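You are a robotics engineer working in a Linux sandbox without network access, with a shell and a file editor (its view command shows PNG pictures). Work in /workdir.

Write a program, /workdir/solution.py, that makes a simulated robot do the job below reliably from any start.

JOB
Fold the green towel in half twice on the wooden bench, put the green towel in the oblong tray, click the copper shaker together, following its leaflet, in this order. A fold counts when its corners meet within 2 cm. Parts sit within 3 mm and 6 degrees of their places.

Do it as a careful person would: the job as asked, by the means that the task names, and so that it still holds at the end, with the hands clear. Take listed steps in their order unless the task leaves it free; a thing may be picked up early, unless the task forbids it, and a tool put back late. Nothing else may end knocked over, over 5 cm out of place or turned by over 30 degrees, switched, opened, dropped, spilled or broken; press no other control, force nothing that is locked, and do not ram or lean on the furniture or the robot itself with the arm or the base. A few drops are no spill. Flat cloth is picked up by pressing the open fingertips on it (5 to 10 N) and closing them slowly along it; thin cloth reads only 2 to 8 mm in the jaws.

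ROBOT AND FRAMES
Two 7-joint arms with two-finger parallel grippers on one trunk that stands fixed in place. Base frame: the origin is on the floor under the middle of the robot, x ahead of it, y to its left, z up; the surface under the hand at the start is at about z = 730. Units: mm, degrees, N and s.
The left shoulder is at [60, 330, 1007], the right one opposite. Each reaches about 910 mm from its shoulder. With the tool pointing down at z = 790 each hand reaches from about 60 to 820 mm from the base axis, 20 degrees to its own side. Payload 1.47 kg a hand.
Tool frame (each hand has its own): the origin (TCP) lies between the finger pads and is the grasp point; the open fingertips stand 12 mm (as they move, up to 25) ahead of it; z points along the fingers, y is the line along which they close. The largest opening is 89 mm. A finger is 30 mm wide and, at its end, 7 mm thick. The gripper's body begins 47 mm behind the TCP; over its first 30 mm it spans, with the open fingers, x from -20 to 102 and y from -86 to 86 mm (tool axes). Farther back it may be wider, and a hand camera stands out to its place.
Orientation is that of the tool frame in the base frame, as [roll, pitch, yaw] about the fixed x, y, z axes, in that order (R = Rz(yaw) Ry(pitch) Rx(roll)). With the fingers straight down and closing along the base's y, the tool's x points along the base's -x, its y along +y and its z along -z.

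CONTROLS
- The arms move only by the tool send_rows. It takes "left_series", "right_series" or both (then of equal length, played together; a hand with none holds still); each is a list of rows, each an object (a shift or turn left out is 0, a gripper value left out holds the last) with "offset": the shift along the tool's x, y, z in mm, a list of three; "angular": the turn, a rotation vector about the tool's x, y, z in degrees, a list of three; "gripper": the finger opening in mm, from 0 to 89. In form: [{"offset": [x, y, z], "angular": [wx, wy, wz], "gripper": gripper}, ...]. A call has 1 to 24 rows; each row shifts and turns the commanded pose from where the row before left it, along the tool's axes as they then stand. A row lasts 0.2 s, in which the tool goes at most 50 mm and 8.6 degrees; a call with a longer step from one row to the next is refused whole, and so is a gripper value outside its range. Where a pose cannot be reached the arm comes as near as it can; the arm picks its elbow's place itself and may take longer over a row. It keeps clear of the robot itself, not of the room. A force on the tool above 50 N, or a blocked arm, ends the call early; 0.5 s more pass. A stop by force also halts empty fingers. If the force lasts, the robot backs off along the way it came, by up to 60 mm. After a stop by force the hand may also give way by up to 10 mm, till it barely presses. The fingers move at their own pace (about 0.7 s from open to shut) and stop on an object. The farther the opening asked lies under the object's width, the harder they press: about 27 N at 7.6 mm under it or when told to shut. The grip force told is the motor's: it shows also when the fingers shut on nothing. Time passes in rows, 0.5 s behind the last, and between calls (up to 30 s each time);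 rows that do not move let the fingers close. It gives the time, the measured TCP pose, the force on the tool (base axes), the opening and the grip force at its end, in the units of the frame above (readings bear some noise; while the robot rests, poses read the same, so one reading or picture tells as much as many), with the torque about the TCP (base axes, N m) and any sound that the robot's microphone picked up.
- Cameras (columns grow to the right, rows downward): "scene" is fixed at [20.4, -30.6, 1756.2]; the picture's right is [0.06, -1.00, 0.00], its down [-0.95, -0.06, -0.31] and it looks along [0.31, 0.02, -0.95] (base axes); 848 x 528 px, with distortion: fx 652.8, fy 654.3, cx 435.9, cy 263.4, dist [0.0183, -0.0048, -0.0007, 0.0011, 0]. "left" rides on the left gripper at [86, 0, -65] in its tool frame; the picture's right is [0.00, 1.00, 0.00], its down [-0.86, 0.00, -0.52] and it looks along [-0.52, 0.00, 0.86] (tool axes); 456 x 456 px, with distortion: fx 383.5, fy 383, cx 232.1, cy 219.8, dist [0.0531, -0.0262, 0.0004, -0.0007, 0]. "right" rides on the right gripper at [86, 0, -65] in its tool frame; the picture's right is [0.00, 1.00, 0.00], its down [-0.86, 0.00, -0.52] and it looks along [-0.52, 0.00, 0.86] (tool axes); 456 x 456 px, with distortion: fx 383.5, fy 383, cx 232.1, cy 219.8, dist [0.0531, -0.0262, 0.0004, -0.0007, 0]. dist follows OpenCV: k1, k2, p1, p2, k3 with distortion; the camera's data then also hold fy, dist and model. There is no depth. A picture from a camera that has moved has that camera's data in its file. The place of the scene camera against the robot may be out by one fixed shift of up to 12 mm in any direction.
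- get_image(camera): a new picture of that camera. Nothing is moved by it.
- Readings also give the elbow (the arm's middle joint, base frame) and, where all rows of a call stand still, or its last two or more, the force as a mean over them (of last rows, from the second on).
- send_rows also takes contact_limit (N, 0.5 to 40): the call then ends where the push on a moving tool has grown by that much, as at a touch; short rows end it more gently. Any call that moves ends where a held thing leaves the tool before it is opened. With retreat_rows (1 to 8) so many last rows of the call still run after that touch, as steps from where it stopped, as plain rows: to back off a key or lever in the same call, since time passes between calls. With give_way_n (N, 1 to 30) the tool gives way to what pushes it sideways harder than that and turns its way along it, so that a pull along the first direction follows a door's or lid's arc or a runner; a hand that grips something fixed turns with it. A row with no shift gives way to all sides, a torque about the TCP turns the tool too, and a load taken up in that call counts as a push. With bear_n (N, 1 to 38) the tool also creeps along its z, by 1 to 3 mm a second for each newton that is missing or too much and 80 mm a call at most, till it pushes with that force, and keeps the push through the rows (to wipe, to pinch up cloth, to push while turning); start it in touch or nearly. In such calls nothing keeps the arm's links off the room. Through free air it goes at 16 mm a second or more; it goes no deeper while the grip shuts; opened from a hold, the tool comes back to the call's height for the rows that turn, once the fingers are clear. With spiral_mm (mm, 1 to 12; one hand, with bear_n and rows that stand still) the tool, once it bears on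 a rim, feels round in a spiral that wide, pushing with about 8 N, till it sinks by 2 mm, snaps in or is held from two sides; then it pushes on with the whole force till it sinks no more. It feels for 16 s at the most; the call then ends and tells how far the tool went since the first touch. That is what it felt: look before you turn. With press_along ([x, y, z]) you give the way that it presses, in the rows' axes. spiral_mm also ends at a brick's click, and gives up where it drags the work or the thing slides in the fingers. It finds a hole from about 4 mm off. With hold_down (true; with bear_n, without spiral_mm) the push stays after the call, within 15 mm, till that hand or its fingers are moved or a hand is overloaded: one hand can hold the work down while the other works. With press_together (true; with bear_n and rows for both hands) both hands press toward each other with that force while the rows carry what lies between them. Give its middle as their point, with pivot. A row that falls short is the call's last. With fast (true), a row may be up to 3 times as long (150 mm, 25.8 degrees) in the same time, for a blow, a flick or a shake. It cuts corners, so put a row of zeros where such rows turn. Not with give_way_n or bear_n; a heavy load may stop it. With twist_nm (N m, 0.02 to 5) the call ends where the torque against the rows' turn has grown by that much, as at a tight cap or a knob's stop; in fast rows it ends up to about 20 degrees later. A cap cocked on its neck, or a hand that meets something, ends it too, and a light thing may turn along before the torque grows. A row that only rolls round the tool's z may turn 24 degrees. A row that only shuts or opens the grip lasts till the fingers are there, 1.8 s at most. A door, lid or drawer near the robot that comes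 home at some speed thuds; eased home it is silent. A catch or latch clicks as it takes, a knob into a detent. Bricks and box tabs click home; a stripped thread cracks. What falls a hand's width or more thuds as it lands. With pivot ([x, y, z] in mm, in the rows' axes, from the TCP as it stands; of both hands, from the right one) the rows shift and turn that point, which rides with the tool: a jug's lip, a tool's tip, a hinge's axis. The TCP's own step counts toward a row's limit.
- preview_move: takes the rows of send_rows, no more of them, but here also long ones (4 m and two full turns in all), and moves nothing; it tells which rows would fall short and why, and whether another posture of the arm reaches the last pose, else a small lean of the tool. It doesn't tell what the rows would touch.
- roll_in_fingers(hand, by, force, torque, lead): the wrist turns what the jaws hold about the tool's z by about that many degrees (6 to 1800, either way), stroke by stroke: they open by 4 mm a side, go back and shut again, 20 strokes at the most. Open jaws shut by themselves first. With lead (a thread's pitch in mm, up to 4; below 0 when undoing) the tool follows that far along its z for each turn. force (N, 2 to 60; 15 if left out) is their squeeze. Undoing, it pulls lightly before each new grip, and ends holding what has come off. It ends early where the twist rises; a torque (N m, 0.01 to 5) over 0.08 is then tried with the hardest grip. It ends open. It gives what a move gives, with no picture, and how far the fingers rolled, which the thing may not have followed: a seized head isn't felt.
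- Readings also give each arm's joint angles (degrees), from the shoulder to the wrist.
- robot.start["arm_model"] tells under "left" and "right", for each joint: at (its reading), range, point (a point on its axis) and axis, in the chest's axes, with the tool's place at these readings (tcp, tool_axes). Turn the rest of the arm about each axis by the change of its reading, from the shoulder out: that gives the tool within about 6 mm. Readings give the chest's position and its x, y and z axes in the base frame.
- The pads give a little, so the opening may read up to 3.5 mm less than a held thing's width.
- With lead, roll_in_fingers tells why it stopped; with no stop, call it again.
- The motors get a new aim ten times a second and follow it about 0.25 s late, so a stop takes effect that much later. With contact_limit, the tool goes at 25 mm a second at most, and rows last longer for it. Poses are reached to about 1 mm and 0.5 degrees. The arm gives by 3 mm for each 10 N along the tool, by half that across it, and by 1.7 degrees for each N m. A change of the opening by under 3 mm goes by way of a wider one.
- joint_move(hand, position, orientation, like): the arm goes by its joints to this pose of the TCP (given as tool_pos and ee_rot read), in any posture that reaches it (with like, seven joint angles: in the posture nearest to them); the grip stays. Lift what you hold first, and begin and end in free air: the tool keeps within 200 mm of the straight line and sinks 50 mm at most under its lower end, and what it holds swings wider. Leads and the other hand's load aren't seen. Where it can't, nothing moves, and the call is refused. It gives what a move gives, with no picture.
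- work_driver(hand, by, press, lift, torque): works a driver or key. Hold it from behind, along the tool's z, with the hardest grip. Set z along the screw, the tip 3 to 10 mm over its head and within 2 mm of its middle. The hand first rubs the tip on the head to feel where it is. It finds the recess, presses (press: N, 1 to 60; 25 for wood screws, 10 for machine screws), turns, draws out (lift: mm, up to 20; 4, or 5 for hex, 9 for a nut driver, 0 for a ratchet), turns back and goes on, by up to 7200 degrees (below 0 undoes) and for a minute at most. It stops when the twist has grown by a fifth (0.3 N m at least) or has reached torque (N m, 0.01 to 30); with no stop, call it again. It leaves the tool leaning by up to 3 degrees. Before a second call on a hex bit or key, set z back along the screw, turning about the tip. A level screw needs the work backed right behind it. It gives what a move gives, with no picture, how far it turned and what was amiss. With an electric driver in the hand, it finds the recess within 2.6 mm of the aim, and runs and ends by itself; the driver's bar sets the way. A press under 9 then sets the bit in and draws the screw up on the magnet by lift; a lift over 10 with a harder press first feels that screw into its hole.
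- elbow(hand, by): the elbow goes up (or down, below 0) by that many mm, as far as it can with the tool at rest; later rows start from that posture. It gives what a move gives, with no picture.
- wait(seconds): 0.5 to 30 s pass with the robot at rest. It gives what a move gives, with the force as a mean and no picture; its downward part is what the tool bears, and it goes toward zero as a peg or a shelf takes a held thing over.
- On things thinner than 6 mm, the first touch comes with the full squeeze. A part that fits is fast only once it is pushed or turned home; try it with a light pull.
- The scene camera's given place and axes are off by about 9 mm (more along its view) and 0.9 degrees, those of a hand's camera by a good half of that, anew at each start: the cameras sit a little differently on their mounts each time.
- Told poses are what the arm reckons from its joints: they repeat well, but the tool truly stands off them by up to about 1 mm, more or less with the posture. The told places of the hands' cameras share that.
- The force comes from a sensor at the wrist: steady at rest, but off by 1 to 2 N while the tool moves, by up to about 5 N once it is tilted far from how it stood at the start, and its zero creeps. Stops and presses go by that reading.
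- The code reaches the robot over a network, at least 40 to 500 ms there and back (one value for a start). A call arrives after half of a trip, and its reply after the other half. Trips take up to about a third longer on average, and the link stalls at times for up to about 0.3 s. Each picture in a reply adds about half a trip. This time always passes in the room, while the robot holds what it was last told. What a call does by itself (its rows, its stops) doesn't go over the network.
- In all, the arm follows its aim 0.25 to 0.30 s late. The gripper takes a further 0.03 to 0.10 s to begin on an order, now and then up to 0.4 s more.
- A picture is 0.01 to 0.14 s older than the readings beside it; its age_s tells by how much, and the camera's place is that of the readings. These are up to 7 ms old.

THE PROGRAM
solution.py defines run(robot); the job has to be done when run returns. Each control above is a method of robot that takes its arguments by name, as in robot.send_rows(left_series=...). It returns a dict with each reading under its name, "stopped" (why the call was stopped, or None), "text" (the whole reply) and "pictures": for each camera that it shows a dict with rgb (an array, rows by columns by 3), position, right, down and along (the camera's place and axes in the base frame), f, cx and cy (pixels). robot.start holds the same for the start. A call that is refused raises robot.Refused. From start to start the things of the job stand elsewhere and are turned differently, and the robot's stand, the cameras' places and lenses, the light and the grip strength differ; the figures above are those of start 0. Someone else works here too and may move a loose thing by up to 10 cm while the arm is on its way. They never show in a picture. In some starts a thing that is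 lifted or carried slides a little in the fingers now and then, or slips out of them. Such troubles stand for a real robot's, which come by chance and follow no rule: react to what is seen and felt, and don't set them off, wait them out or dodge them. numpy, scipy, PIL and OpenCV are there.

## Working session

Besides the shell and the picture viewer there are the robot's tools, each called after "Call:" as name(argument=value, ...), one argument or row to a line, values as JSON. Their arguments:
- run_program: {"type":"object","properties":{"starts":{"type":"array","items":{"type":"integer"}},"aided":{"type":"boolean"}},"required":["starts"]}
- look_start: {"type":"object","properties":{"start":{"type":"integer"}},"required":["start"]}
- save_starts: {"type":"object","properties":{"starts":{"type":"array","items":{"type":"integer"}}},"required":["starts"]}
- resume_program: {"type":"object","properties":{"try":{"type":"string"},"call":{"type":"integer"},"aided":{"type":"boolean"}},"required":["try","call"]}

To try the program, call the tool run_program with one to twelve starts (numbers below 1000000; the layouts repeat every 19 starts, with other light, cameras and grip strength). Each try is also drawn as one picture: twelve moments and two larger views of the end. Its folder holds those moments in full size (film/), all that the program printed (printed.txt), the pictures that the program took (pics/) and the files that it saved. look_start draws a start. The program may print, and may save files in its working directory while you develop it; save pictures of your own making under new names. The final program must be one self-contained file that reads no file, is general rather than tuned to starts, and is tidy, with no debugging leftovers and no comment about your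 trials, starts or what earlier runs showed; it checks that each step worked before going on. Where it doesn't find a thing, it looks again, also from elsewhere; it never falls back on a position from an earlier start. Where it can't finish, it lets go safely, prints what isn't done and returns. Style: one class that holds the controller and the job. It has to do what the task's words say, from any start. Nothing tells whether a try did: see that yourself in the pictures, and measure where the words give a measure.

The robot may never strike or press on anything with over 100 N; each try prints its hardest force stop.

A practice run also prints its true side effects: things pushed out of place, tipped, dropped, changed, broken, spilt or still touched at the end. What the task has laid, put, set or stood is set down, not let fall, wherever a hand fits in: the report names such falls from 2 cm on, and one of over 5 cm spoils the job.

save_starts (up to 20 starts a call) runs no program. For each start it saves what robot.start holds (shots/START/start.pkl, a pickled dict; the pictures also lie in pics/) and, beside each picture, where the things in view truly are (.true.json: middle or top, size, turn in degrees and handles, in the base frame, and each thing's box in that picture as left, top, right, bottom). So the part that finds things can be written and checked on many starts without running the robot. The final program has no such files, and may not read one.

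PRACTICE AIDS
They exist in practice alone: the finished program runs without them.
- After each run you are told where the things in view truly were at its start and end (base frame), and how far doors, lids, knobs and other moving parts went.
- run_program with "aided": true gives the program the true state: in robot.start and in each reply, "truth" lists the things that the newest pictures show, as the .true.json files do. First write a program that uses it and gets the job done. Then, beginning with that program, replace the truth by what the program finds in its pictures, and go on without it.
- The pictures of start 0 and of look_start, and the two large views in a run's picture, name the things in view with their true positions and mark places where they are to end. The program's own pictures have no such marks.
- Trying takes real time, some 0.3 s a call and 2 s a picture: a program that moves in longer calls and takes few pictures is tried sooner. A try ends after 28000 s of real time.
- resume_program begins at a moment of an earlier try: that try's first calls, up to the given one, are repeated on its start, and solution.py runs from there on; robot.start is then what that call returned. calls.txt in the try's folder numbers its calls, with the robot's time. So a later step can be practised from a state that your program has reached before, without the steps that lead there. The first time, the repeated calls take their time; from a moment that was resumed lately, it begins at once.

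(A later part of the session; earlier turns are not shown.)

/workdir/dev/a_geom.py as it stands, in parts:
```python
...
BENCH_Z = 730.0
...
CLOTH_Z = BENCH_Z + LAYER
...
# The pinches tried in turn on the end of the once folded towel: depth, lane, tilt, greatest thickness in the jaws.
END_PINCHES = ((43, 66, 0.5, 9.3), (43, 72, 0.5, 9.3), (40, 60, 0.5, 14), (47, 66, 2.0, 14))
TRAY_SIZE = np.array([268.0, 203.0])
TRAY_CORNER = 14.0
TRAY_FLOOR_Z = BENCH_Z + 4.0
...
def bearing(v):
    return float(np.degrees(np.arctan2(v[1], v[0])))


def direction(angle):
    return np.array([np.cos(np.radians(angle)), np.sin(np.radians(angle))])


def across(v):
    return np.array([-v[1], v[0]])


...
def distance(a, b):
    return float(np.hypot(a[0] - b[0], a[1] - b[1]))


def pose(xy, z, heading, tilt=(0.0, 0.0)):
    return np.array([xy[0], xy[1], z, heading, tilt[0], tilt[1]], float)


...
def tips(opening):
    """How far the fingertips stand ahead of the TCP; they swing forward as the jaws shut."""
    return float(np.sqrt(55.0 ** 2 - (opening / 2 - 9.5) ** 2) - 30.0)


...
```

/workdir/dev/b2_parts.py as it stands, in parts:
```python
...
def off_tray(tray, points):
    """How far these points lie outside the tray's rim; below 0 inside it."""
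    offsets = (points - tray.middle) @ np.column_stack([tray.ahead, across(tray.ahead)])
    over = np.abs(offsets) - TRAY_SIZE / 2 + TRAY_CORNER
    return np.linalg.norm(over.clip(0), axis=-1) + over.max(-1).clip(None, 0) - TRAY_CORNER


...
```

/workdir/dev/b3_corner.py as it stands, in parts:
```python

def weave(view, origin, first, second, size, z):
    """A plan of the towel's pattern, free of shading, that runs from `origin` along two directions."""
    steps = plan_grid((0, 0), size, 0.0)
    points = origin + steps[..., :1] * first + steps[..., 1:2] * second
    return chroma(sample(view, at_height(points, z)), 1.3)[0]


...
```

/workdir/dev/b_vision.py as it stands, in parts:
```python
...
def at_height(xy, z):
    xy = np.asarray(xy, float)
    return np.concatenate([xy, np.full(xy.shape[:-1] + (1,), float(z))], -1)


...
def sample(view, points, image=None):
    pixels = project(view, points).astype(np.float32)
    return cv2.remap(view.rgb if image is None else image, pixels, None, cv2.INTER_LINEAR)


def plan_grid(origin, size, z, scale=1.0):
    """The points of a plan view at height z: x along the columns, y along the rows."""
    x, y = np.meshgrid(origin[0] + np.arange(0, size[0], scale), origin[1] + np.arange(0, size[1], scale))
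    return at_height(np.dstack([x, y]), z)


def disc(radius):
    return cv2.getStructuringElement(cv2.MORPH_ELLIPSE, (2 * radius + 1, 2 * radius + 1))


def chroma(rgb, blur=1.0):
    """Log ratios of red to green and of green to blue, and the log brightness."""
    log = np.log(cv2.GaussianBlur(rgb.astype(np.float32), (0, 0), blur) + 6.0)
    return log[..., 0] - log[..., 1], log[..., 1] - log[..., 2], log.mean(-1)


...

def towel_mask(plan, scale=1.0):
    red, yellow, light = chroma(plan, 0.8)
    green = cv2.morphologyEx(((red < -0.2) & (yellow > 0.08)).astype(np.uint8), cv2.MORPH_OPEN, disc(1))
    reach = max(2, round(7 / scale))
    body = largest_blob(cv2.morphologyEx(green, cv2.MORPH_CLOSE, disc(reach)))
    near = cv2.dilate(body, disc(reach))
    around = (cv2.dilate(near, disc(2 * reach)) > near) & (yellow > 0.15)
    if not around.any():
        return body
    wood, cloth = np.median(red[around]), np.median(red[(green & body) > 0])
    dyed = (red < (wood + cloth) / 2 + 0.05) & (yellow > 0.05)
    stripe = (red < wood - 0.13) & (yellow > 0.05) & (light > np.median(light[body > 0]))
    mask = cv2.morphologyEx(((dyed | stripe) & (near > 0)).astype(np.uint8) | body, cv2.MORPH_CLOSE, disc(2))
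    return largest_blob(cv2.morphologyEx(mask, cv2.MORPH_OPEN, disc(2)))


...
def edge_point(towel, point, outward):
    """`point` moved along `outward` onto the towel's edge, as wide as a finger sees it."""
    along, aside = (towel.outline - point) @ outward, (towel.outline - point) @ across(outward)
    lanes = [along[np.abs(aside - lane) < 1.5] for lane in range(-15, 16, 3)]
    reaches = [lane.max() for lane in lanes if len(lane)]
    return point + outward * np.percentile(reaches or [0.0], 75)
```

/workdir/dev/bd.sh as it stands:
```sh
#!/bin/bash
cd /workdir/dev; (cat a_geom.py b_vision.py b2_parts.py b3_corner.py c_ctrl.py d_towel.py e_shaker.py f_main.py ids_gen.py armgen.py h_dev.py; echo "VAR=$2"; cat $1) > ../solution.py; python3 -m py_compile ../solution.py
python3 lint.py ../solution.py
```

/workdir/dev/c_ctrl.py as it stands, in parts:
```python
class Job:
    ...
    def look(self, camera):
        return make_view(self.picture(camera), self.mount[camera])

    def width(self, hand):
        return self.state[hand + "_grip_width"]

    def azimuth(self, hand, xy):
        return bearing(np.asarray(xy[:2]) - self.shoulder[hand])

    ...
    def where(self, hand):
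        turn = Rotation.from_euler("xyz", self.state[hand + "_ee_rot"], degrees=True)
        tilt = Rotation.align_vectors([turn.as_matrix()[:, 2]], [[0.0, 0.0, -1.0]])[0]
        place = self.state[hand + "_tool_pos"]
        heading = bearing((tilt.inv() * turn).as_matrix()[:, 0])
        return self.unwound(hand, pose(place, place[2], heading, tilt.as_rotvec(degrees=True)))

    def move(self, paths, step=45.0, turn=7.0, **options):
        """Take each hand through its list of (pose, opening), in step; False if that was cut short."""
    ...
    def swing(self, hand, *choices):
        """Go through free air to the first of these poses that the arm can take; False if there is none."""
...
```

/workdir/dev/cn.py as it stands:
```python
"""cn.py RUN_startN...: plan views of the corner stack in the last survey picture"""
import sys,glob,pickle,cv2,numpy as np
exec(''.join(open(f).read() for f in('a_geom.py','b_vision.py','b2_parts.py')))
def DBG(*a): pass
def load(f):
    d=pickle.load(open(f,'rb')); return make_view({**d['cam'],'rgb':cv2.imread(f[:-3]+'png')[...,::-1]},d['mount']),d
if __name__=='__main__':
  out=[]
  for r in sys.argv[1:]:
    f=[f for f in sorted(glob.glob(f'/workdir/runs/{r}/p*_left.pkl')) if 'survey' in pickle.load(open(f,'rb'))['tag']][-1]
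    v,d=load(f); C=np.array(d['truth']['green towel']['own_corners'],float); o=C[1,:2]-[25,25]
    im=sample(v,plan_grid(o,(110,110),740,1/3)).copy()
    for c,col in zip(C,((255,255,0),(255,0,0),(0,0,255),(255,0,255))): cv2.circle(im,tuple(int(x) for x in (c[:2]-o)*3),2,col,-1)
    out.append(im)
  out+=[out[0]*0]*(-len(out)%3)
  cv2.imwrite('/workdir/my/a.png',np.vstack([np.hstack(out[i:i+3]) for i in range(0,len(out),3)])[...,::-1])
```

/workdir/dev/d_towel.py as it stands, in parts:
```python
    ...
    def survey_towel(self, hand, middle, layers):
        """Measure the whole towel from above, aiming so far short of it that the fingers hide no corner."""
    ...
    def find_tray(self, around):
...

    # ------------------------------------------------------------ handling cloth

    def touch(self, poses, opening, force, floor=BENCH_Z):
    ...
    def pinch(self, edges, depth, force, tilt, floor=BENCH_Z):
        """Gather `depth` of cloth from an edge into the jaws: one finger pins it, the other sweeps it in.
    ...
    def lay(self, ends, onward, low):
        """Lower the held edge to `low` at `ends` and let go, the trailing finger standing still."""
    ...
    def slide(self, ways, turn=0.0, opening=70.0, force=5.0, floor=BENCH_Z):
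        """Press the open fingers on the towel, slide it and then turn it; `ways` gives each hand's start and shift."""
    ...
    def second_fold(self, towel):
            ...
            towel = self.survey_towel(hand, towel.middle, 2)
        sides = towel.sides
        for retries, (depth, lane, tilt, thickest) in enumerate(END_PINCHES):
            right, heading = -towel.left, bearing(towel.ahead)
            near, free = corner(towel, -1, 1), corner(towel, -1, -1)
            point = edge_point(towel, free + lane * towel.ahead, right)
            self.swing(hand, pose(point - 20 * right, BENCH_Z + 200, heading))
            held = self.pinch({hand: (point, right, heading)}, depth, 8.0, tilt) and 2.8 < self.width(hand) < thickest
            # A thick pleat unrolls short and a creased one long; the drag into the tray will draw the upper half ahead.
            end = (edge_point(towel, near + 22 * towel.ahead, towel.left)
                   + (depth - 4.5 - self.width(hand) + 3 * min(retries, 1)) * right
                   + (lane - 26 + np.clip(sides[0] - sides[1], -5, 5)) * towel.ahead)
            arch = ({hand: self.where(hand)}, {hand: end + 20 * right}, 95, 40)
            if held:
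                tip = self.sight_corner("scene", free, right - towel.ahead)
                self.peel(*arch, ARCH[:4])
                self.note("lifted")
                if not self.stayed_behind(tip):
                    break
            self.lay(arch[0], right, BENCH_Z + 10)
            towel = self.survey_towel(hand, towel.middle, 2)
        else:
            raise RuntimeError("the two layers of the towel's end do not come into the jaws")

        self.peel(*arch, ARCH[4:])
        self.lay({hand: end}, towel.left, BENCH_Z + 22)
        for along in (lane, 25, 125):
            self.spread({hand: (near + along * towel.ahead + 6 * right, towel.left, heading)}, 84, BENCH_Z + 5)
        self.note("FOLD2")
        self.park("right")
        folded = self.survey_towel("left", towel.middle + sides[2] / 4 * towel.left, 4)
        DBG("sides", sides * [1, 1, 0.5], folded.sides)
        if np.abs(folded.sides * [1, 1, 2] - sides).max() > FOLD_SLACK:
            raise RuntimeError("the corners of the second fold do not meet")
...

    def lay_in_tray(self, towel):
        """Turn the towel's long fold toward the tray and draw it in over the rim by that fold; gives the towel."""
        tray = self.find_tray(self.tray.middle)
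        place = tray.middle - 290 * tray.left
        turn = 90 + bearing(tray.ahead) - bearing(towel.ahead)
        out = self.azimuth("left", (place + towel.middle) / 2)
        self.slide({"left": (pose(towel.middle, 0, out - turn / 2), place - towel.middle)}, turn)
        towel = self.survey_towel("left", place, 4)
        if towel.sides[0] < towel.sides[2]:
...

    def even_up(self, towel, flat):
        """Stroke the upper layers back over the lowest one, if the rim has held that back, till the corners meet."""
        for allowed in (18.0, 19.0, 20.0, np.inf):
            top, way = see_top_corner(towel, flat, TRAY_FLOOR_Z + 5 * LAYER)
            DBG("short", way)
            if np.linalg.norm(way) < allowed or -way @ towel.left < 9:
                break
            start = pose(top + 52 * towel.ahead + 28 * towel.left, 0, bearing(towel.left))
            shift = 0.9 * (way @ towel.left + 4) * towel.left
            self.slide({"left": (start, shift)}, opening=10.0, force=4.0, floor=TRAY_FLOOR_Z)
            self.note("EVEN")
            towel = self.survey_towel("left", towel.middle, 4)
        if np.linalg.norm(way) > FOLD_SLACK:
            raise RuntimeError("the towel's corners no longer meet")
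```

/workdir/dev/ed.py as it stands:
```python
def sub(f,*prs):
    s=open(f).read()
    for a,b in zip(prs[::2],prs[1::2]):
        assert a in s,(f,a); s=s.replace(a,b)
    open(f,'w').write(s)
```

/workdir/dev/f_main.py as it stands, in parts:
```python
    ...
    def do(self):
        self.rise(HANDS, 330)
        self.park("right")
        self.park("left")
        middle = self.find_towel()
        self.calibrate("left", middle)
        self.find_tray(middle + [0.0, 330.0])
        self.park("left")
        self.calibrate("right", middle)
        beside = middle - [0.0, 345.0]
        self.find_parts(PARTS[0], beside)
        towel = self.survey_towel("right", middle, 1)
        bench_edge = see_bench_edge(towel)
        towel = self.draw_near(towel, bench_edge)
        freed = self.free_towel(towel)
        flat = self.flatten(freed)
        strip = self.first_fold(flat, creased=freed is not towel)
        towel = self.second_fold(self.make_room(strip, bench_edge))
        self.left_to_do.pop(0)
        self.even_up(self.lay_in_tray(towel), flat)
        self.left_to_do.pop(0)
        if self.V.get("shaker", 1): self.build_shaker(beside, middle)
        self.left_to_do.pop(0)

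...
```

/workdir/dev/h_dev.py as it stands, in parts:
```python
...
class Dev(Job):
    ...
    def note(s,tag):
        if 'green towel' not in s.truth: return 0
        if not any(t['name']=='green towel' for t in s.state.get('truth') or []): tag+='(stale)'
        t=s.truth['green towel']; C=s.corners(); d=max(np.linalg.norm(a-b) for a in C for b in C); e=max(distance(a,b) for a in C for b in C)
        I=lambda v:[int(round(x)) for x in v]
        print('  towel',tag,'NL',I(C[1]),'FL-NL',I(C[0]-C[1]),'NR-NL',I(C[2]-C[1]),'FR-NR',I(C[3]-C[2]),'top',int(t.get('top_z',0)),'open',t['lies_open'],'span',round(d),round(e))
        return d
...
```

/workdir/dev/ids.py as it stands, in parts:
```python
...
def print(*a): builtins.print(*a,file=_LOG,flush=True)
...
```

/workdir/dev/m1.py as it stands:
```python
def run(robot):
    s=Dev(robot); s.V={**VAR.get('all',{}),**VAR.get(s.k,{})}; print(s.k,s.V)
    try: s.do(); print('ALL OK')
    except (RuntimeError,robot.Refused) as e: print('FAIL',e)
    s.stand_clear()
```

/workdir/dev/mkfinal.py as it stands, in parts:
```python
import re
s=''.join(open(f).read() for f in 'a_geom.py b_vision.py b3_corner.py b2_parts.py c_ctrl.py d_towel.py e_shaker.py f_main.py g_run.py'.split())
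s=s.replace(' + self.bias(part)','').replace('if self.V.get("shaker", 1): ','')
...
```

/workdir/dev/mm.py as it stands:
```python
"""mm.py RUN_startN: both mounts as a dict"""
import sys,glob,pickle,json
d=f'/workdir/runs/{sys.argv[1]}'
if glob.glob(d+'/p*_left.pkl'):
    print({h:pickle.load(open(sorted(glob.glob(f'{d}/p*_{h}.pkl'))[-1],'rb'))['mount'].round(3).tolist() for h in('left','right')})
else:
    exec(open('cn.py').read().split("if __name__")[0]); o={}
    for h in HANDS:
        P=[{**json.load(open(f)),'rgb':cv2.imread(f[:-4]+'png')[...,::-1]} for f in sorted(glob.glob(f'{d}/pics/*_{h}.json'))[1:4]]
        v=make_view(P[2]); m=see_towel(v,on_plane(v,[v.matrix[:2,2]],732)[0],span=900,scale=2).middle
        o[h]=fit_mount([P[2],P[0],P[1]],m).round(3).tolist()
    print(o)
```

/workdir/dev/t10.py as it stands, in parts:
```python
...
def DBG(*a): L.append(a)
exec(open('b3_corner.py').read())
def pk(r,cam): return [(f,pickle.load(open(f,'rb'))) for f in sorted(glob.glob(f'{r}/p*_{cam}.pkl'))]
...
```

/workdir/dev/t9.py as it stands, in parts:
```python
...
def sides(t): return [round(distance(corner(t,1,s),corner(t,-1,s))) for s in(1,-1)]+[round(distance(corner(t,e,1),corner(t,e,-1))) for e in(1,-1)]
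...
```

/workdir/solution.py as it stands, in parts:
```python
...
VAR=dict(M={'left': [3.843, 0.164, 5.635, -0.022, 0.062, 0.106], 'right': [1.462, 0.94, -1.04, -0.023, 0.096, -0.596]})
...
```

```bash
cd /workdir/dev; cp d_towel.py d_towel_094.py; python3 - <<'P'
from ed import sub
sub('a_geom.py','END_PINCHES = ((43, 66, 0.5, 9.3), (43, 72','END_PINCHES = ((41, 66, 0.5, 9.3), (43, 72')
sub('b_vision.py','''def towel_mask(plan, scale=1.0):
    red, yellow, light = chroma(plan, 0.8)
    green = cv2.morphologyEx(((red < -0.2) & (yellow > 0.08)).astype(np.uint8), cv2.MORPH_OPEN, disc(1))
''','''def is_green(rgb):
    red, yellow, _ = chroma(rgb, 0.8)
    return (red < -0.2) & (yellow > 0.08)


def towel_mask(plan, scale=1.0):
    red, yellow, light = chroma(plan, 0.8)
    green = cv2.morphologyEx(is_green(plan).astype(np.uint8), cv2.MORPH_OPEN, disc(1))
''')
sub('b3_corner.py','''def weave(view, origin, first, second, size, z):
    """A plan of the towel's pattern, free of shading, that runs from `origin` along two directions."""
    steps = plan_grid((0, 0), size, 0.0)
    points = origin + steps[..., :1] * first + steps[..., 1:2] * second
    return chroma(sample(view, at_height(points, z)), 1.3)[0]
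''','''def patch(view, origin, first, second, size, z):
    """A plan view at height z that runs from `origin` along two directions."""
    steps = plan_grid((0, 0), size, 0.0)
    return sample(view, at_height(origin + steps[..., :1] * first + steps[..., 1:2] * second, z))


def weave(*place):
    """The towel's pattern in such a patch, free of shading."""
    return chroma(patch(*place), 1.3)[0]
''')
sub('d_towel.py','''    # ------------------------------------------------------------ handling cloth
''','''    def lower_half_lies(self):
        """Whether the left camera still sees cloth on the bench beside the fold that its hand has lifted."""
        here = self.where("left")
        way = direction(here[3])
        beside = patch(self.look("left"), here[:2] - 65 * way + 36 * across(way), way, across(way), (35, 12), CLOTH_Z)
        DBG("lower", is_green(beside).mean())
        return is_green(beside).mean() > 0.3

    # ------------------------------------------------------------ handling cloth
''',
'''            # A thick pleat unrolls short and a creased one long; the drag into the tray will draw the upper half ahead.
            end = (edge_point(towel, near + 22 * towel.ahead, towel.left)
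                   + (depth - 4.5 - self.width(hand) + 3 * min(retries, 1)) * right
                   + (lane - 26 + np.clip(sides[0] - sides[1], -5, 5)) * towel.ahead)
''','''            # A thick pleat unrolls short and a creased one long; the drag into the tray will draw the upper half ahead.
            hold = self.where(hand)[:2]
            end = edge_point(towel, near + 22 * towel.ahead, towel.left)
            end = end + (depth - 1 - self.width(hand) + 3 * min(retries, 1)) * right
            end = edge_point(towel, end, towel.ahead) + hold - edge_point(towel, hold, towel.ahead) - BACK * towel.ahead
''',
'self.lay({hand: end}, towel.left, BENCH_Z + 22)','self.lay({hand: end}, towel.left, BENCH_Z + 16)')
P
grep -n "patch" *.py | grep -v "^[ghtf][0-9]\|final_\|_old\|_0" | head; python3 - <<'P'
import sys
sys.argv=['x']
exec(open('cn.py').read().split("if __name__")[0]); exec(open('f1a.py').read().split('R=[]')[0])
print(open('f1a.py').read()[:600])
P
grep -n "second" ../runs/094_start72/log.txt | cut -c1-120
```

```text
b3_corner.py:3:def patch(view, origin, first, second, size, z):
b3_corner.py:10:    """The towel's pattern in such a patch, free of shading."""
b3_corner.py:11:    return chroma(patch(*place), 1.3)[0]
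d_towel.py:65:        beside = patch(self.look("left"), here[:2] - 65 * way + 36 * across(way), way, across(way), (35, 12), CLOTH_Z)
import re,sys,glob,pickle,numpy as np
def C(l):
    NL,FL,NR,FR=[np.array(eval(x),float) for x in re.findall(r'(?:NL|NR) (\[[^\]]*\])',l)]; return np.array([NL+FL,NL,NL+NR,NL+NR+FR])[:,:2]
def H(l): return {h:np.array(eval(p))[:2] for h,p in re.findall(r' ([lr]) (\[[^\]]*\])',l)}
R=[]
for r in sys.argv[1:]:
  for d in sorted(glob.glob(f'/workdir/runs/{r}_*')):
    g={}; t=open(d+'/log.txt').read()
    if 'freed' in t: continue
    for l in t.split('\n'):
        if 'PIC' in l and 'survey' in l: pic=l.split()[2]
        if '[pinch<first' in l: g['hp']=H(l)
        if '[touch<pinch] B' in l: g['
82:#59 [second_fold<do] joint_move t=115.8 l [453.1, -152.4, 930.2] [1, 0, 0] F[0.0, 0.2, -0.7] w88.9 g0.1 J[50, 32, 2, 
85:#62 [pinch<second_fold] B t=123.4 l [452.8, -133.1, 757.3] [1, 0, 0] F[0.0, -2.0, 8.4] w7.6 g7.4 J[48, 42, 2, 93, -1,
87:#63 PIC p018_scene sight_corner<second_fold
88:#64 [peel<second_fold]  t=125.5 l [449.9, -62.5, 816.6] [1, 0, 0] F[0.3, 0.3, -0.4] w6.5 g4.9 J[44, 27, 1, 107, -1, 4
90:#65 PIC p019_scene stayed_behind<second_fold
92:#66 [peel<second_fold]  t=129.8 l [443.5, 200.6, 795.0] [1, 0, 0] F[0.2, 0.2, -0.2] w6.8 g4.8 J[27, 6, -8, 142, 2, 32
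93:#67 [lay<second_fold]  t=131.3 l [443.3, 219.8, 775.8] [1, 0, 0] F[0.1, 0.1, -0.5] w6.8 g5.1 J[25, 8, -9, 144, 3, 28,
95:#68 [lay<second_fold]  t=133.9 l [443.4, 242.9, 837.0] [1, 0, 0] F[-0.4, 0.5, 0.0] w43.6 g0.1 J[23, -2, -10, 143, -1,
99:#71 [spread<second_fold] B t=142.1 l [448.6, 198.3, 749.5] [1, 3, 0] F[0.3, -0.9, 4.5] w85.0 g2.6 J[25, 15, -5, 141, 
103:#75 [spread<second_fold] B t=151.6 l [407.9, 198.7, 750.9] [1, 2, 0] F[0.2, -0.6, 5.7] w82.8 g2.8 J[25, 10, -4, 148,
109:#80 [spread<second_fold] B t=162.5 l [507.9, 199.9, 749.4] [1, 2, 0] F[0.7, -0.7, 5.3] w84.2 g2.9 J[20, 22, -3, 129,
```

```bash
cd /workdir/dev; python3 - <<'P'
from ed import sub
s=open('d_towel.py').read()
a=s.index('    def lay_in_tray'); b=s.index('    def even_up')
s=s[:a]+'''    def turn_to_tray(self, towel):
        """Slide the folded towel beside the tray and turn its long fold toward it; gives the towel."""
        tray = self.find_tray(self.tray.middle)
        place = tray.middle - 290 * tray.left
        turn = 90 + bearing(tray.ahead) - bearing(towel.ahead)
        out = self.azimuth("left", (place + towel.middle) / 2)
        self.slide({"left": (pose(towel.middle, 0, out - turn / 2), place - towel.middle)}, turn)
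        towel = self.survey_towel("left", place, 4)
        if towel.sides[0] < towel.sides[2]:
            raise RuntimeError("the towel has not turned to fit the tray")
        return towel

    def lay_in_tray(self, towel):
        """Draw the towel in over the rim by its long fold, pinched deeply toward the open end; gives the towel."""
        for depth, lane in FOLD_PINCHES:
            tray, point = self.tray, edge_point(towel, towel.middle + lane * towel.ahead, towel.left)
            width = (point - edge_point(towel, point, -towel.left)) @ towel.left
            floor = TRAY_FLOOR_Z if off_tray(tray, point) < 0 else BENCH_Z
            self.swing("left", pose(point - 40 * towel.left, BENCH_Z + 170, bearing(towel.ahead)))
            held = self.pinch({"left": (point, towel.left, bearing(towel.ahead))}, depth, 10.0, 2.0, floor)
            start = self.where("left")
            # The hand turns against the skewed pull.
            lifted = pose(start, BENCH_Z + 54 + tips(0), bearing(tray.ahead) - 0.67 * lane)
            held = held and self.move({"left": [(lifted, 0.0)]}, step=10)
            self.note(f"lifted w{self.width('left')}")
            if held and self.width("left") > 3.8 and not self.lower_half_lies():
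                end, floor = tray.middle + lane * tray.ahead + (width / 2 - depth + 18) * tray.left, TRAY_FLOOR_Z
                self.move({"left": [(pose(end - 30 * tray.left, lifted[2], lifted[3]), 0.0)]}, step=10)
            else:
                end = start[:2] - 15 * tray.left
                self.move({"left": [(pose(start, self.where("left")[2], start[3]), 0.0)]})
            self.lay({"left": end}, tray.left, floor + 17)
            self.note("TRAY")
            towel = self.survey_towel("left", end - 30 * tray.left, 4)
            tray = self.find_tray(tray.middle)
            DBG("inside", off_tray(tray, towel.outline).max(), towel.sides)
            if off_tray(tray, towel.outline).max() < 12:
                return towel
        raise RuntimeError("the towel does not lie inside the tray")

'''+s[b:]
open('d_towel.py','w').write(s)
sub('d_towel.py','''            hold = self.where(hand)[:2]
            end = edge_point(towel, near + 22 * towel.ahead, towel.left)
            end = end + (depth - 1 - self.width(hand) + 3 * min(retries, 1)) * right
            end = edge_point(towel, end, towel.ahead) + hold - edge_point(towel, hold, towel.ahead) - BACK * towel.ahead
''','''            from_fold = distance(self.where(hand), edge_point(towel, self.where(hand)[:2], towel.ahead))
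            end = (edge_point(towel, near + 22 * towel.ahead, towel.left)
                   + (depth - 1 - self.width(hand) + 3 * min(retries, 1)) * right)
            end = edge_point(towel, end, towel.ahead) - (from_fold + 3.5) * towel.ahead
''')
sub('a_geom.py','TRAY_SIZE =','''# The pinches tried in turn on the long fold of the twice folded towel: depth, lane.
FOLD_PINCHES = ((68, -29), (74, -35), (74, -22), (62, -27))
TRAY_SIZE =''')
sub('f_main.py','self.even_up(self.lay_in_tray(towel), flat)','self.even_up(self.lay_in_tray(self.turn_to_tray(towel)), flat)')
P
cat > g22.py <<'P'
def run(robot):
    s=Dev(robot); V=s.V=VAR; s.mount.update({h:np.array(m) for h,m in V['M'].items()}); s.look('left'); s.look('scene'); s.note('lifted')
    print('lies',s.lower_half_lies()); here=s.where('left'); s.move({'left':[(pose(here,here[2],here[3]-19),0.0)]})
    s.lay({'left':here[:2]-[0,15]},np.array([0,1.]),BENCH_Z+17)
    t=s.survey_towel('left',here[:2],4); s.find_tray(t.middle+[0,290])
    try: s.lay_in_tray(t); print('ALL OK')
    except RuntimeError as e: print('FAIL',e)
P
head -5 ../runs/095_start69/calls.txt; grep -n "lay_in_tray" ../runs/090_start69/log.txt | cut -c1-110 | head -5; ./bd.sh g22.py "dict(M=$(python3 mm.py 090_start69))"
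```

```text
1 1.1 s send_rows
2 5.5 s joint_move
3 8.7 s joint_move
4 8.8 s get_image
5 12.0 s joint_move
133:#100 [slide<lay_in_tray] joint_move t=218.2 l [529.3, 94.4, 909.1] [-71, 0, 0] F[0.3, -0.4, -0.4] w88.8 g0
136:#103 [slide<lay_in_tray] B t=226.2 l [610.7, 22.6, 752.4] [-70, 0, 0] F[-0.9, 0.9, 5.4] w70.3 g1.2 J[28, 4
137:#104 [slide<lay_in_tray] B t=229.3 l [610.9, 21.4, 752.5] [15, 0, 0] F[0.0, 0.2, 4.5] w70.3 g0.6 J[40, 48,
143:#109 [lay_in_tray<do] joint_move t=236.0 l [584.0, 62.9, 899.7] [0, 0, 0] F[0.0, 0.0, -0.3] w88.8 g0.0 J[2
146:#112 [pinch<lay_in_tray] B t=244.6 l [587.7, 36.5, 757.8] [0, -2, 0] F[0.6, 2.4, 9.3] w9.6 g27.2 J[27, 40,
```

Call:
resume_program(
  try="090_start69",
  call=113,
  aided=true,
)

```text
start 69: the program ran to its end; ended at 291 s after 28 calls; force stops 0; side effects: none; picture: runs/096_start69/film.png
truly, at the start (base frame, mm): green towel middle [628.0, -33.0, 731.0], its own corners [[782.0, 183.0, 731.0], [483.0, 182.0, 731.0], [481.0, -240.0, 731.0], [780.0, -237.0, 737.0]], 100% lying open; wooden bench top [699.0, -301.0, 730.0], turned 90.0 degrees; tray top [627.0, 312.0, 734.0], turned -92.0 degrees; shaker boot middle [593.0, -330.0, 739.0], turned -48.0 degrees; shaker tin middle [471.0, -272.0, 774.0], turned -22.0 degrees; strainer middle [492.0, -374.0, 737.0], turned 16.0 degrees; shaker dome middle [708.0, -354.0, 751.0], turned 151.0 degrees; shaker cap middle [629.0, -421.0, 739.0], turned -102.0 degrees; blue box right front ear middle [463.0, -554.0, 731.0], turned to -0.0 degrees (shut 90.0, open 0.0); blue box inner wall middle [578.0, -501.0, 731.0], turned to 0.0 degrees (shut 90.0, open 0.0); blue box wall top middle [578.0, -528.0, 731.0], turned to -0.0 degrees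 (shut 90.0, open 0.0); oblong tray middle [627.0, 312.0, 740.0], turned -92.0 degrees; blue box front wall middle [578.0, -555.0, 731.0], turned to -0.0 degrees (shut 90.0, open 0.0); blue box right side middle [463.0, -666.0, 731.0], turned to 0.0 degrees (shut 90.0, open 0.0)
truly, at the end (base frame, mm): green towel middle [630.0, 315.0, 745.0], its own corners [[545.0, 238.0, 739.0], [550.0, 238.0, 735.0], [536.0, 264.0, 743.0], [534.0, 249.0, 735.0]], 24% lying open; wooden bench top [699.0, -301.0, 730.0], turned 90.0 degrees; tray top [627.0, 312.0, 734.0], turned -92.0 degrees; shaker boot middle [593.0, -330.0, 739.0], turned -48.0 degrees; shaker tin middle [471.0, -272.0, 774.0], turned -22.0 degrees; strainer middle [492.0, -374.0, 737.0], turned 16.0 degrees; shaker dome middle [708.0, -354.0, 751.0], turned 151.0 degrees; shaker cap middle [629.0, -421.0, 739.0], turned -102.0 degrees; oblong tray middle [627.0, 312.0, 740.0], turned -92.0 degrees; blue box right front ear middle [463.0, -554.0, 731.0], turned to -0.0 degrees (shut 90.0, open 0.0); ring handle middle [555.0, 530.0, 760.0], turned 90.0 degrees; green shot cup middle [640.0, 530.0, 758.0], turned 90.0 degrees; blue box right side middle [463.0, -666.0, 731.0], turned to 0.0 degrees (shut 90.0, open 0.0); yellow shot cup middle [720.0, 530.0, 758.0], turned 90.0 degrees; blue box inner wall middle [578.0, -501.0, 731.0], turned to 0.0 degrees (shut 90.0, open 0.0); blue box wall top middle [578.0, -528.0, 731.0], turned to -0.0 degrees (shut 90.0, open 0.0)
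truly, parts that move: blue box right front ear turns from 90 (shut) to 0 (open) degrees: -0 at the start, -0 to -0 on the way, -0 at the end; blue box inner wall turns from 90 (shut) to 0 (open) degrees: 0 at the start, 0 to 0 on the way, 0 at the end; blue box wall top turns from 90 (shut) to 0 (open) degrees: -0 at the start, -0 to -0 on the way, -0 at the end; blue box front wall turns from 90 (shut) to 0 (open) degrees: -0 at the start, -0 to -0 on the way, -0 at the end; blue box right side turns from 90 (shut) to 0 (open) degrees: 0 at the start, 0 to 0 on the way, 0 at the end
```

```bash
cd /workdir/dev; grep "  towel\|dbg\|lies\|FAIL\|ALL" ../runs/096_start69/log.txt | cut -c1-140; grep PIC ../runs/096_start69/log.txt; cat mo.py
```

```text
  towel lifted NL [527, -54, 731] FL-NL [-2, -5, 2] NR-NL [-8, 14, 6] FR-NR [-7, -11, -6] top 821 open 0.24 span 20 20
#3 PIC p003_left lower_half_lies<run
   dbg lower 0.84
lies True
  towel down NL [527, -55, 731] FL-NL [-1, -4, 2] NR-NL [-10, 15, 9] FR-NR [-5, -12, -8] top 799 open 0.24 span 22 21
  towel opened NL [528, -56, 731] FL-NL [-2, -4, 2] NR-NL [-11, 14, 9] FR-NR [-5, -11, -8] top 755 open 0.26 span 21 20
   dbg tray 0.63
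  towel pinched w[6.0] NL [533, -57, 731] FL-NL [-1, -6, 1] NR-NL [-11, 9, 6] FR-NR [-4, -10, -6] top 773 open 0.21 span 19 18
  towel lifted w5.3 NL [534, -56, 731] FL-NL [-2, -6, 2] NR-NL [-13, 19, 3] FR-NR [-2, -16, -3] top 814 open 0.2 span 27 27
#18 PIC p006_left lower_half_lies<lay_in_tray
   dbg lower 0.19
  towel down NL [550, 238, 735] FL-NL [-5, 0, 3] NR-NL [-14, 26, 9] FR-NR [-2, -16, -9] top 791 open 0.2 span 31 30
  towel opened NL [550, 238, 735] FL-NL [-5, 0, 4] NR-NL [-14, 26, 8] FR-NR [-2, -15, -8] top 780 open 0.24 span 31 30
  towel TRAY NL [550, 238, 735] FL-NL [-5, 0, 4] NR-NL [-14, 26, 8] FR-NR [-2, -15, -8] top 780 open 0.24 span 31 30
   dbg tray 0.64
   dbg inside -17.74 [180.07 191.59 144.28]
ALL OK
#1 PIC p001_left run<<module>
#2 PIC p002_scene run<<module>
#3 PIC p003_left lower_half_lies<run
#10 PIC p004_left view_from_above<survey_towel
#12 PIC p005_left view_from_above<find_tray
#18 PIC p006_left lower_half_lies<lay_in_tray
#26 PIC p007_left view_from_above<survey_towel
#28 PIC p008_left view_from_above<find_tray
"""mo.py RUN_startN:pic..: raw pictures side by side"""
import sys,glob,cv2,numpy as np
a=[cv2.imread(glob.glob(f'/workdir/runs/{x.split(":")[0]}/p{int(x.split(":")[1]):03d}_*.png')[0]) for x in sys.argv[1:]]
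n=3 if len(a)<=6 else 4; s=456 if n==3 else 330; a=[cv2.resize(i,(s,s),interpolation=cv2.INTER_AREA) for i in a]
for i,x in zip(a,sys.argv[1:]): cv2.putText(i,x,(4,16),0,0.5,(0,255,255),1)
a+=[a[0]*0]*(-len(a)%n); cv2.imwrite('/workdir/my/a.png',np.vstack([np.hstack(a[i:i+n]) for i in range(0,len(a),n)]))
```

```bash
cd /workdir/dev; ./bd.sh m1.py "{'all':dict(shaker=1)}"; python3 mock.py 13 035 | tail -3 | cut -c1-200
```

```text
mock calls 138
```

Call:
run_program(
  starts=[84,85,87,89,90,91,92,93,94,95,96,97],
  aided=true,
)

```text
start 84: the program ran to its end; ended at 500 s after 254 calls; force stops 0; side effects: none; picture: runs/097_start84/film.png
truly, at the start (base frame, mm): green towel middle [605.0, -71.0, 731.0], its own corners [[763.0, 144.0, 731.0], [462.0, 147.0, 731.0], [454.0, -276.0, 731.0], [754.0, -279.0, 732.0]], 100% lying open; wooden bench top [699.0, -351.0, 730.0], turned 90.0 degrees; tray top [582.0, 280.0, 734.0], turned -90.0 degrees; shaker boot middle [582.0, -407.0, 739.0], turned -4.0 degrees; shaker tin middle [494.0, -433.0, 774.0], turned 82.0 degrees; strainer middle [498.0, -350.0, 737.0], turned -172.0 degrees; shaker dome middle [674.0, -408.0, 751.0], turned 83.0 degrees; shaker cap middle [574.0, -481.0, 739.0], turned -71.0 degrees; blue box right front ear middle [462.0, -604.0, 731.0], turned to -0.0 degrees (shut 90.0, open 0.0); blue box inner wall middle [578.0, -551.0, 731.0], turned to 0.0 degrees (shut 90.0, open 0.0); blue box wall top middle [578.0, -578.0, 731.0], turned to -0.0 degrees (shut 90.0, open 0.0); blue box front wall middle [578.0, -606.0, 731.0], turned to -0.0 degrees (shut 90.0, open 0.0); blue box right side middle [462.0, -716.0, 731.0], turned to 0.0 degrees (shut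 90.0, open 0.0); oblong tray middle [582.0, 280.0, 740.0], turned -90.0 degrees; blue box left front ear middle [694.0, -604.0, 731.0], turned to -0.0 degrees (shut 90.0, open 0.0); blue box middle [578.0, -716.0, 731.0], turned 180.0 degrees
truly, at the end (base frame, mm): green towel middle [578.0, 288.0, 746.0], its own corners [[483.0, 223.0, 736.0], [489.0, 221.0, 735.0], [493.0, 224.0, 743.0], [481.0, 223.0, 737.0]], 21% lying open; wooden bench top [699.0, -351.0, 730.0], turned 90.0 degrees; tray top [582.0, 280.0, 734.0], turned -90.0 degrees; shaker boot middle [585.0, -407.0, 739.0], turned -4.0 degrees; shaker tin middle [586.0, -407.0, 778.0], turned 82.0 degrees; shaker dome middle [586.0, -407.0, 833.0], turned 83.0 degrees; shaker cap middle [587.0, -407.0, 854.0], turned -44.0 degrees; blue box right front ear middle [462.0, -604.0, 731.0], turned to -0.0 degrees (shut 90.0, open 0.0); ring handle middle [555.0, 480.0, 760.0], turned 90.0 degrees; cover ring middle [555.0, 555.0, 736.0], turned 90.0 degrees; foot collar middle [555.0, 630.0, 745.0], turned 90.0 degrees; blue box inner wall middle [578.0, -551.0, 731.0], turned to 0.0 degrees (shut 90.0, open 0.0); blue box right side middle [462.0, -716.0, 731.0], turned to 0.0 degrees (shut 90.0, open 0.0); blue box wall top middle [578.0, -578.0, 731.0], turned to -0.0 degrees (shut 90.0, open 0.0); blue box front wall middle [578.0, -606.0, 731.0], turned to -0.0 degrees (shut 90.0, open 0.0); green shot cup middle [640.0, 480.0, 758.0], turned 90.0 degrees
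truly, parts that move: blue box right front ear turns from 90 (shut) to 0 (open) degrees: -0 at the start, -0 to -0 on the way, -0 at the end; blue box inner wall turns from 90 (shut) to 0 (open) degrees: 0 at the start, 0 to 0 on the way, 0 at the end; blue box wall top turns from 90 (shut) to 0 (open) degrees: -0 at the start, -0 to -0 on the way, -0 at the end; blue box front wall turns from 90 (shut) to 0 (open) degrees: -0 at the start, -0 to -0 on the way, -0 at the end; blue box right side turns from 90 (shut) to 0 (open) degrees: 0 at the start, 0 to 0 on the way, 0 at the end; blue box left front ear turns from 90 (shut) to 0 (open) degrees: -0 at the start, -0 to -0 on the way, -0 at the end; blue box left side turns from 90 (shut) to 0 (open) degrees: 0 at the start, 0 to 0 on the way, 0 at the end

start 85: the program ran to its end; ended at 410 s after 213 calls; force stops 0; side effects: none; picture: runs/097_start85/film.png
truly, at the start (base frame, mm): green towel middle [534.0, 84.0, 731.0], its own corners [[697.0, 295.0, 731.0], [397.0, 305.0, 731.0], [378.0, -117.0, 731.0], [678.0, -127.0, 732.0]], 100% lying open; wooden bench top [649.0, -201.0, 730.0], turned 90.0 degrees; shaker boot middle [574.0, -214.0, 739.0], turned 88.0 degrees; shaker tin middle [545.0, -310.0, 774.0], turned -145.0 degrees; strainer middle [430.0, -239.0, 737.0], turned 93.0 degrees; shaker dome middle [692.0, -240.0, 751.0], turned 143.0 degrees; shaker cap middle [414.0, -318.0, 739.0], turned 138.0 degrees; blue box inner wall middle [528.0, -401.0, 731.0], turned to 0.0 degrees (shut 90.0, open 0.0); blue box right front ear middle [413.0, -454.0, 731.0], turned to -0.0 degrees (shut 90.0, open 0.0); blue box wall top middle [528.0, -428.0, 731.0], turned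 to -0.0 degrees (shut 90.0, open 0.0); oblong tray middle [559.0, 409.0, 740.0], turned -90.0 degrees; blue box front wall middle [528.0, -455.0, 731.0], turned to -0.0 degrees (shut 90.0, open 0.0); brandy middle [712.0, -379.0, 739.0], turned -90.0 degrees; blue box left front ear middle [644.0, -454.0, 731.0], turned to -0.0 degrees (shut 90.0, open 0.0)
truly, at the end (base frame, mm): green towel middle [557.0, 411.0, 745.0], its own corners [[465.0, 345.0, 736.0], [468.0, 344.0, 735.0], [472.0, 347.0, 742.0], [463.0, 346.0, 738.0]], 22% lying open; wooden bench top [649.0, -201.0, 730.0], turned 90.0 degrees; tray top [560.0, 410.0, 734.0], turned -91.0 degrees; shaker boot middle [577.0, -213.0, 739.0], turned 87.0 degrees; shaker tin middle [578.0, -213.0, 778.0], turned -145.0 degrees; shaker dome middle [578.0, -213.0, 833.0], turned 144.0 degrees; shaker cap middle [578.0, -213.0, 853.0], turned 138.0 degrees; blue box right front ear middle [413.0, -454.0, 731.0], turned to -0.0 degrees (shut 90.0, open 0.0); blue box right side middle [413.0, -566.0, 731.0], turned to 0.0 degrees (shut 90.0, open 0.0); blue box front wall middle [528.0, -455.0, 731.0], turned to -0.0 degrees (shut 90.0, open 0.0); blue box wall top middle [528.0, -428.0, 731.0], turned to -0.0 degrees (shut 90.0, open 0.0); ring handle middle [505.0, 630.0, 760.0], turned 90.0 degrees; blue box right back ear middle [413.0, -676.0, 731.0], turned to 0.0 degrees (shut 90.0, open 0.0); blue box inner wall middle [528.0, -401.0, 731.0], turned to 0.0 degrees (shut 90.0, open 0.0); blue box middle [528.0, -566.0, 731.0], turned -180.0 degrees; oblong tray middle [560.0, 410.0, 740.0], turned -91.0 degrees
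truly, parts that move: blue box inner wall turns from 90 (shut) to 0 (open) degrees: 0 at the start, 0 to 0 on the way, 0 at the end; blue box right front ear turns from 90 (shut) to 0 (open) degrees: -0 at the start, -0 to -0 on the way, -0 at the end; blue box wall top turns from 90 (shut) to 0 (open) degrees: -0 at the start, -0 to -0 on the way, -0 at the end; blue box front wall turns from 90 (shut) to 0 (open) degrees: -0 at the start, -0 to -0 on the way, -0 at the end; blue box left front ear turns from 90 (shut) to 0 (open) degrees: -0 at the start, -0 to -0 on the way, -0 at the end; blue box right side turns from 90 (shut) to 0 (open) degrees: 0 at the start, 0 to 0 on the way, 0 at the end; blue box right back ear turns from 90 (shut) to 0 (open) degrees: 0 at the start, 0 to 0 on the way, 0 at the end; blue box back wall turns from 90 (shut) to 0 (open) degrees: -0 at the start, -0 to -0 on the way, -0 at the end

start 87: the program ran to its end; ended at 368 s after 215 calls; force stops 0; side effects: none; picture: runs/097_start87/film.png
truly, at the start (base frame, mm): green towel middle [455.0, 79.0, 731.0], its own corners [[613.0, 294.0, 731.0], [312.0, 297.0, 731.0], [304.0, -126.0, 731.0], [604.0, -129.0, 732.0]], 100% lying open; wooden bench top [549.0, -201.0, 730.0], turned 90.0 degrees; tray top [468.0, 415.0, 734.0], turned -89.0 degrees; shaker boot middle [399.0, -235.0, 739.0], turned 20.0 degrees; shaker tin middle [576.0, -190.0, 774.0], turned -179.0 degrees; strainer middle [301.0, -185.0, 737.0], turned -153.0 degrees; shaker dome middle [519.0, -306.0, 751.0], turned 52.0 degrees; shaker cap middle [339.0, -308.0, 739.0], turned 168.0 degrees; blue box inner wall middle [428.0, -401.0, 731.0], turned to 0.0 degrees (shut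 90.0, open 0.0); blue box wall top middle [428.0, -428.0, 731.0], turned to -0.0 degrees (shut 90.0, open 0.0); blue box front wall middle [428.0, -455.0, 731.0], turned to -0.0 degrees (shut 90.0, open 0.0); brandy middle [612.0, -380.0, 739.0], turned -90.0 degrees; blue box left front ear middle [544.0, -454.0, 731.0], turned to -0.0 degrees (shut 90.0, open 0.0); blue box right front ear middle [313.0, -454.0, 731.0], turned to -0.0 degrees (shut 90.0, open 0.0); curacao middle [612.0, -485.0, 739.0], turned -90.0 degrees; blue box middle [428.0, -566.0, 731.0], turned -180.0 degrees
truly, at the end (base frame, mm): green towel middle [466.0, 403.0, 744.0], its own corners [[363.0, 348.0, 737.0], [371.0, 345.0, 735.0], [377.0, 344.0, 743.0], [365.0, 335.0, 737.0]], 24% lying open; wooden bench top [549.0, -201.0, 730.0], turned 90.0 degrees; tray top [468.0, 415.0, 734.0], turned -89.0 degrees; shaker boot middle [402.0, -234.0, 739.0], turned 21.0 degrees; shaker tin middle [403.0, -234.0, 778.0], turned -179.0 degrees; shaker dome middle [403.0, -234.0, 833.0], turned 51.0 degrees; shaker cap middle [403.0, -234.0, 853.0], turned 168.0 degrees; blue box right front ear middle [313.0, -454.0, 731.0], turned to -0.0 degrees (shut 90.0, open 0.0); blue box right side middle [313.0, -566.0, 731.0], turned to 0.0 degrees (shut 90.0, open 0.0); blue box front wall middle [428.0, -455.0, 731.0], turned to -0.0 degrees (shut 90.0, open 0.0); blue box wall top middle [428.0, -428.0, 731.0], turned to -0.0 degrees (shut 90.0, open 0.0); blue box inner wall middle [428.0, -401.0, 731.0], turned to 0.0 degrees (shut 90.0, open 0.0); ring handle middle [405.0, 630.0, 760.0], turned 90.0 degrees; blue box middle [428.0, -566.0, 731.0], turned -180.0 degrees; oblong tray middle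 [468.0, 415.0, 740.0], turned -89.0 degrees; blue box right back ear middle [313.0, -676.0, 731.0], turned to 0.0 degrees (shut 90.0, open 0.0)
truly, parts that move: blue box inner wall turns from 90 (shut) to 0 (open) degrees: 0 at the start, 0 to 0 on the way, 0 at the end; blue box wall top turns from 90 (shut) to 0 (open) degrees: -0 at the start, -0 to -0 on the way, -0 at the end; blue box front wall turns from 90 (shut) to 0 (open) degrees: -0 at the start, -0 to -0 on the way, -0 at the end; blue box left front ear turns from 90 (shut) to 0 (open) degrees: -0 at the start, -0 to -0 on the way, -0 at the end; blue box right front ear turns from 90 (shut) to 0 (open) degrees: -0 at the start, -0 to -0 on the way, -0 at the end; blue box right side turns from 90 (shut) to 0 (open) degrees: 0 at the start, 0 to 0 on the way, 0 at the end; blue box back wall turns from 90 (shut) to 0 (open) degrees: -0 at the start, -0 to -0 on the way, -0 at the end; blue box right back ear turns from 90 (shut) to 0 (open) degrees: 0 at the start, 0 to 0 on the way, 0 at the end

start 89: the program ran to its end; ended at 446 s after 221 calls; force stops 0; side effects: none; picture: runs/097_start89/film.png
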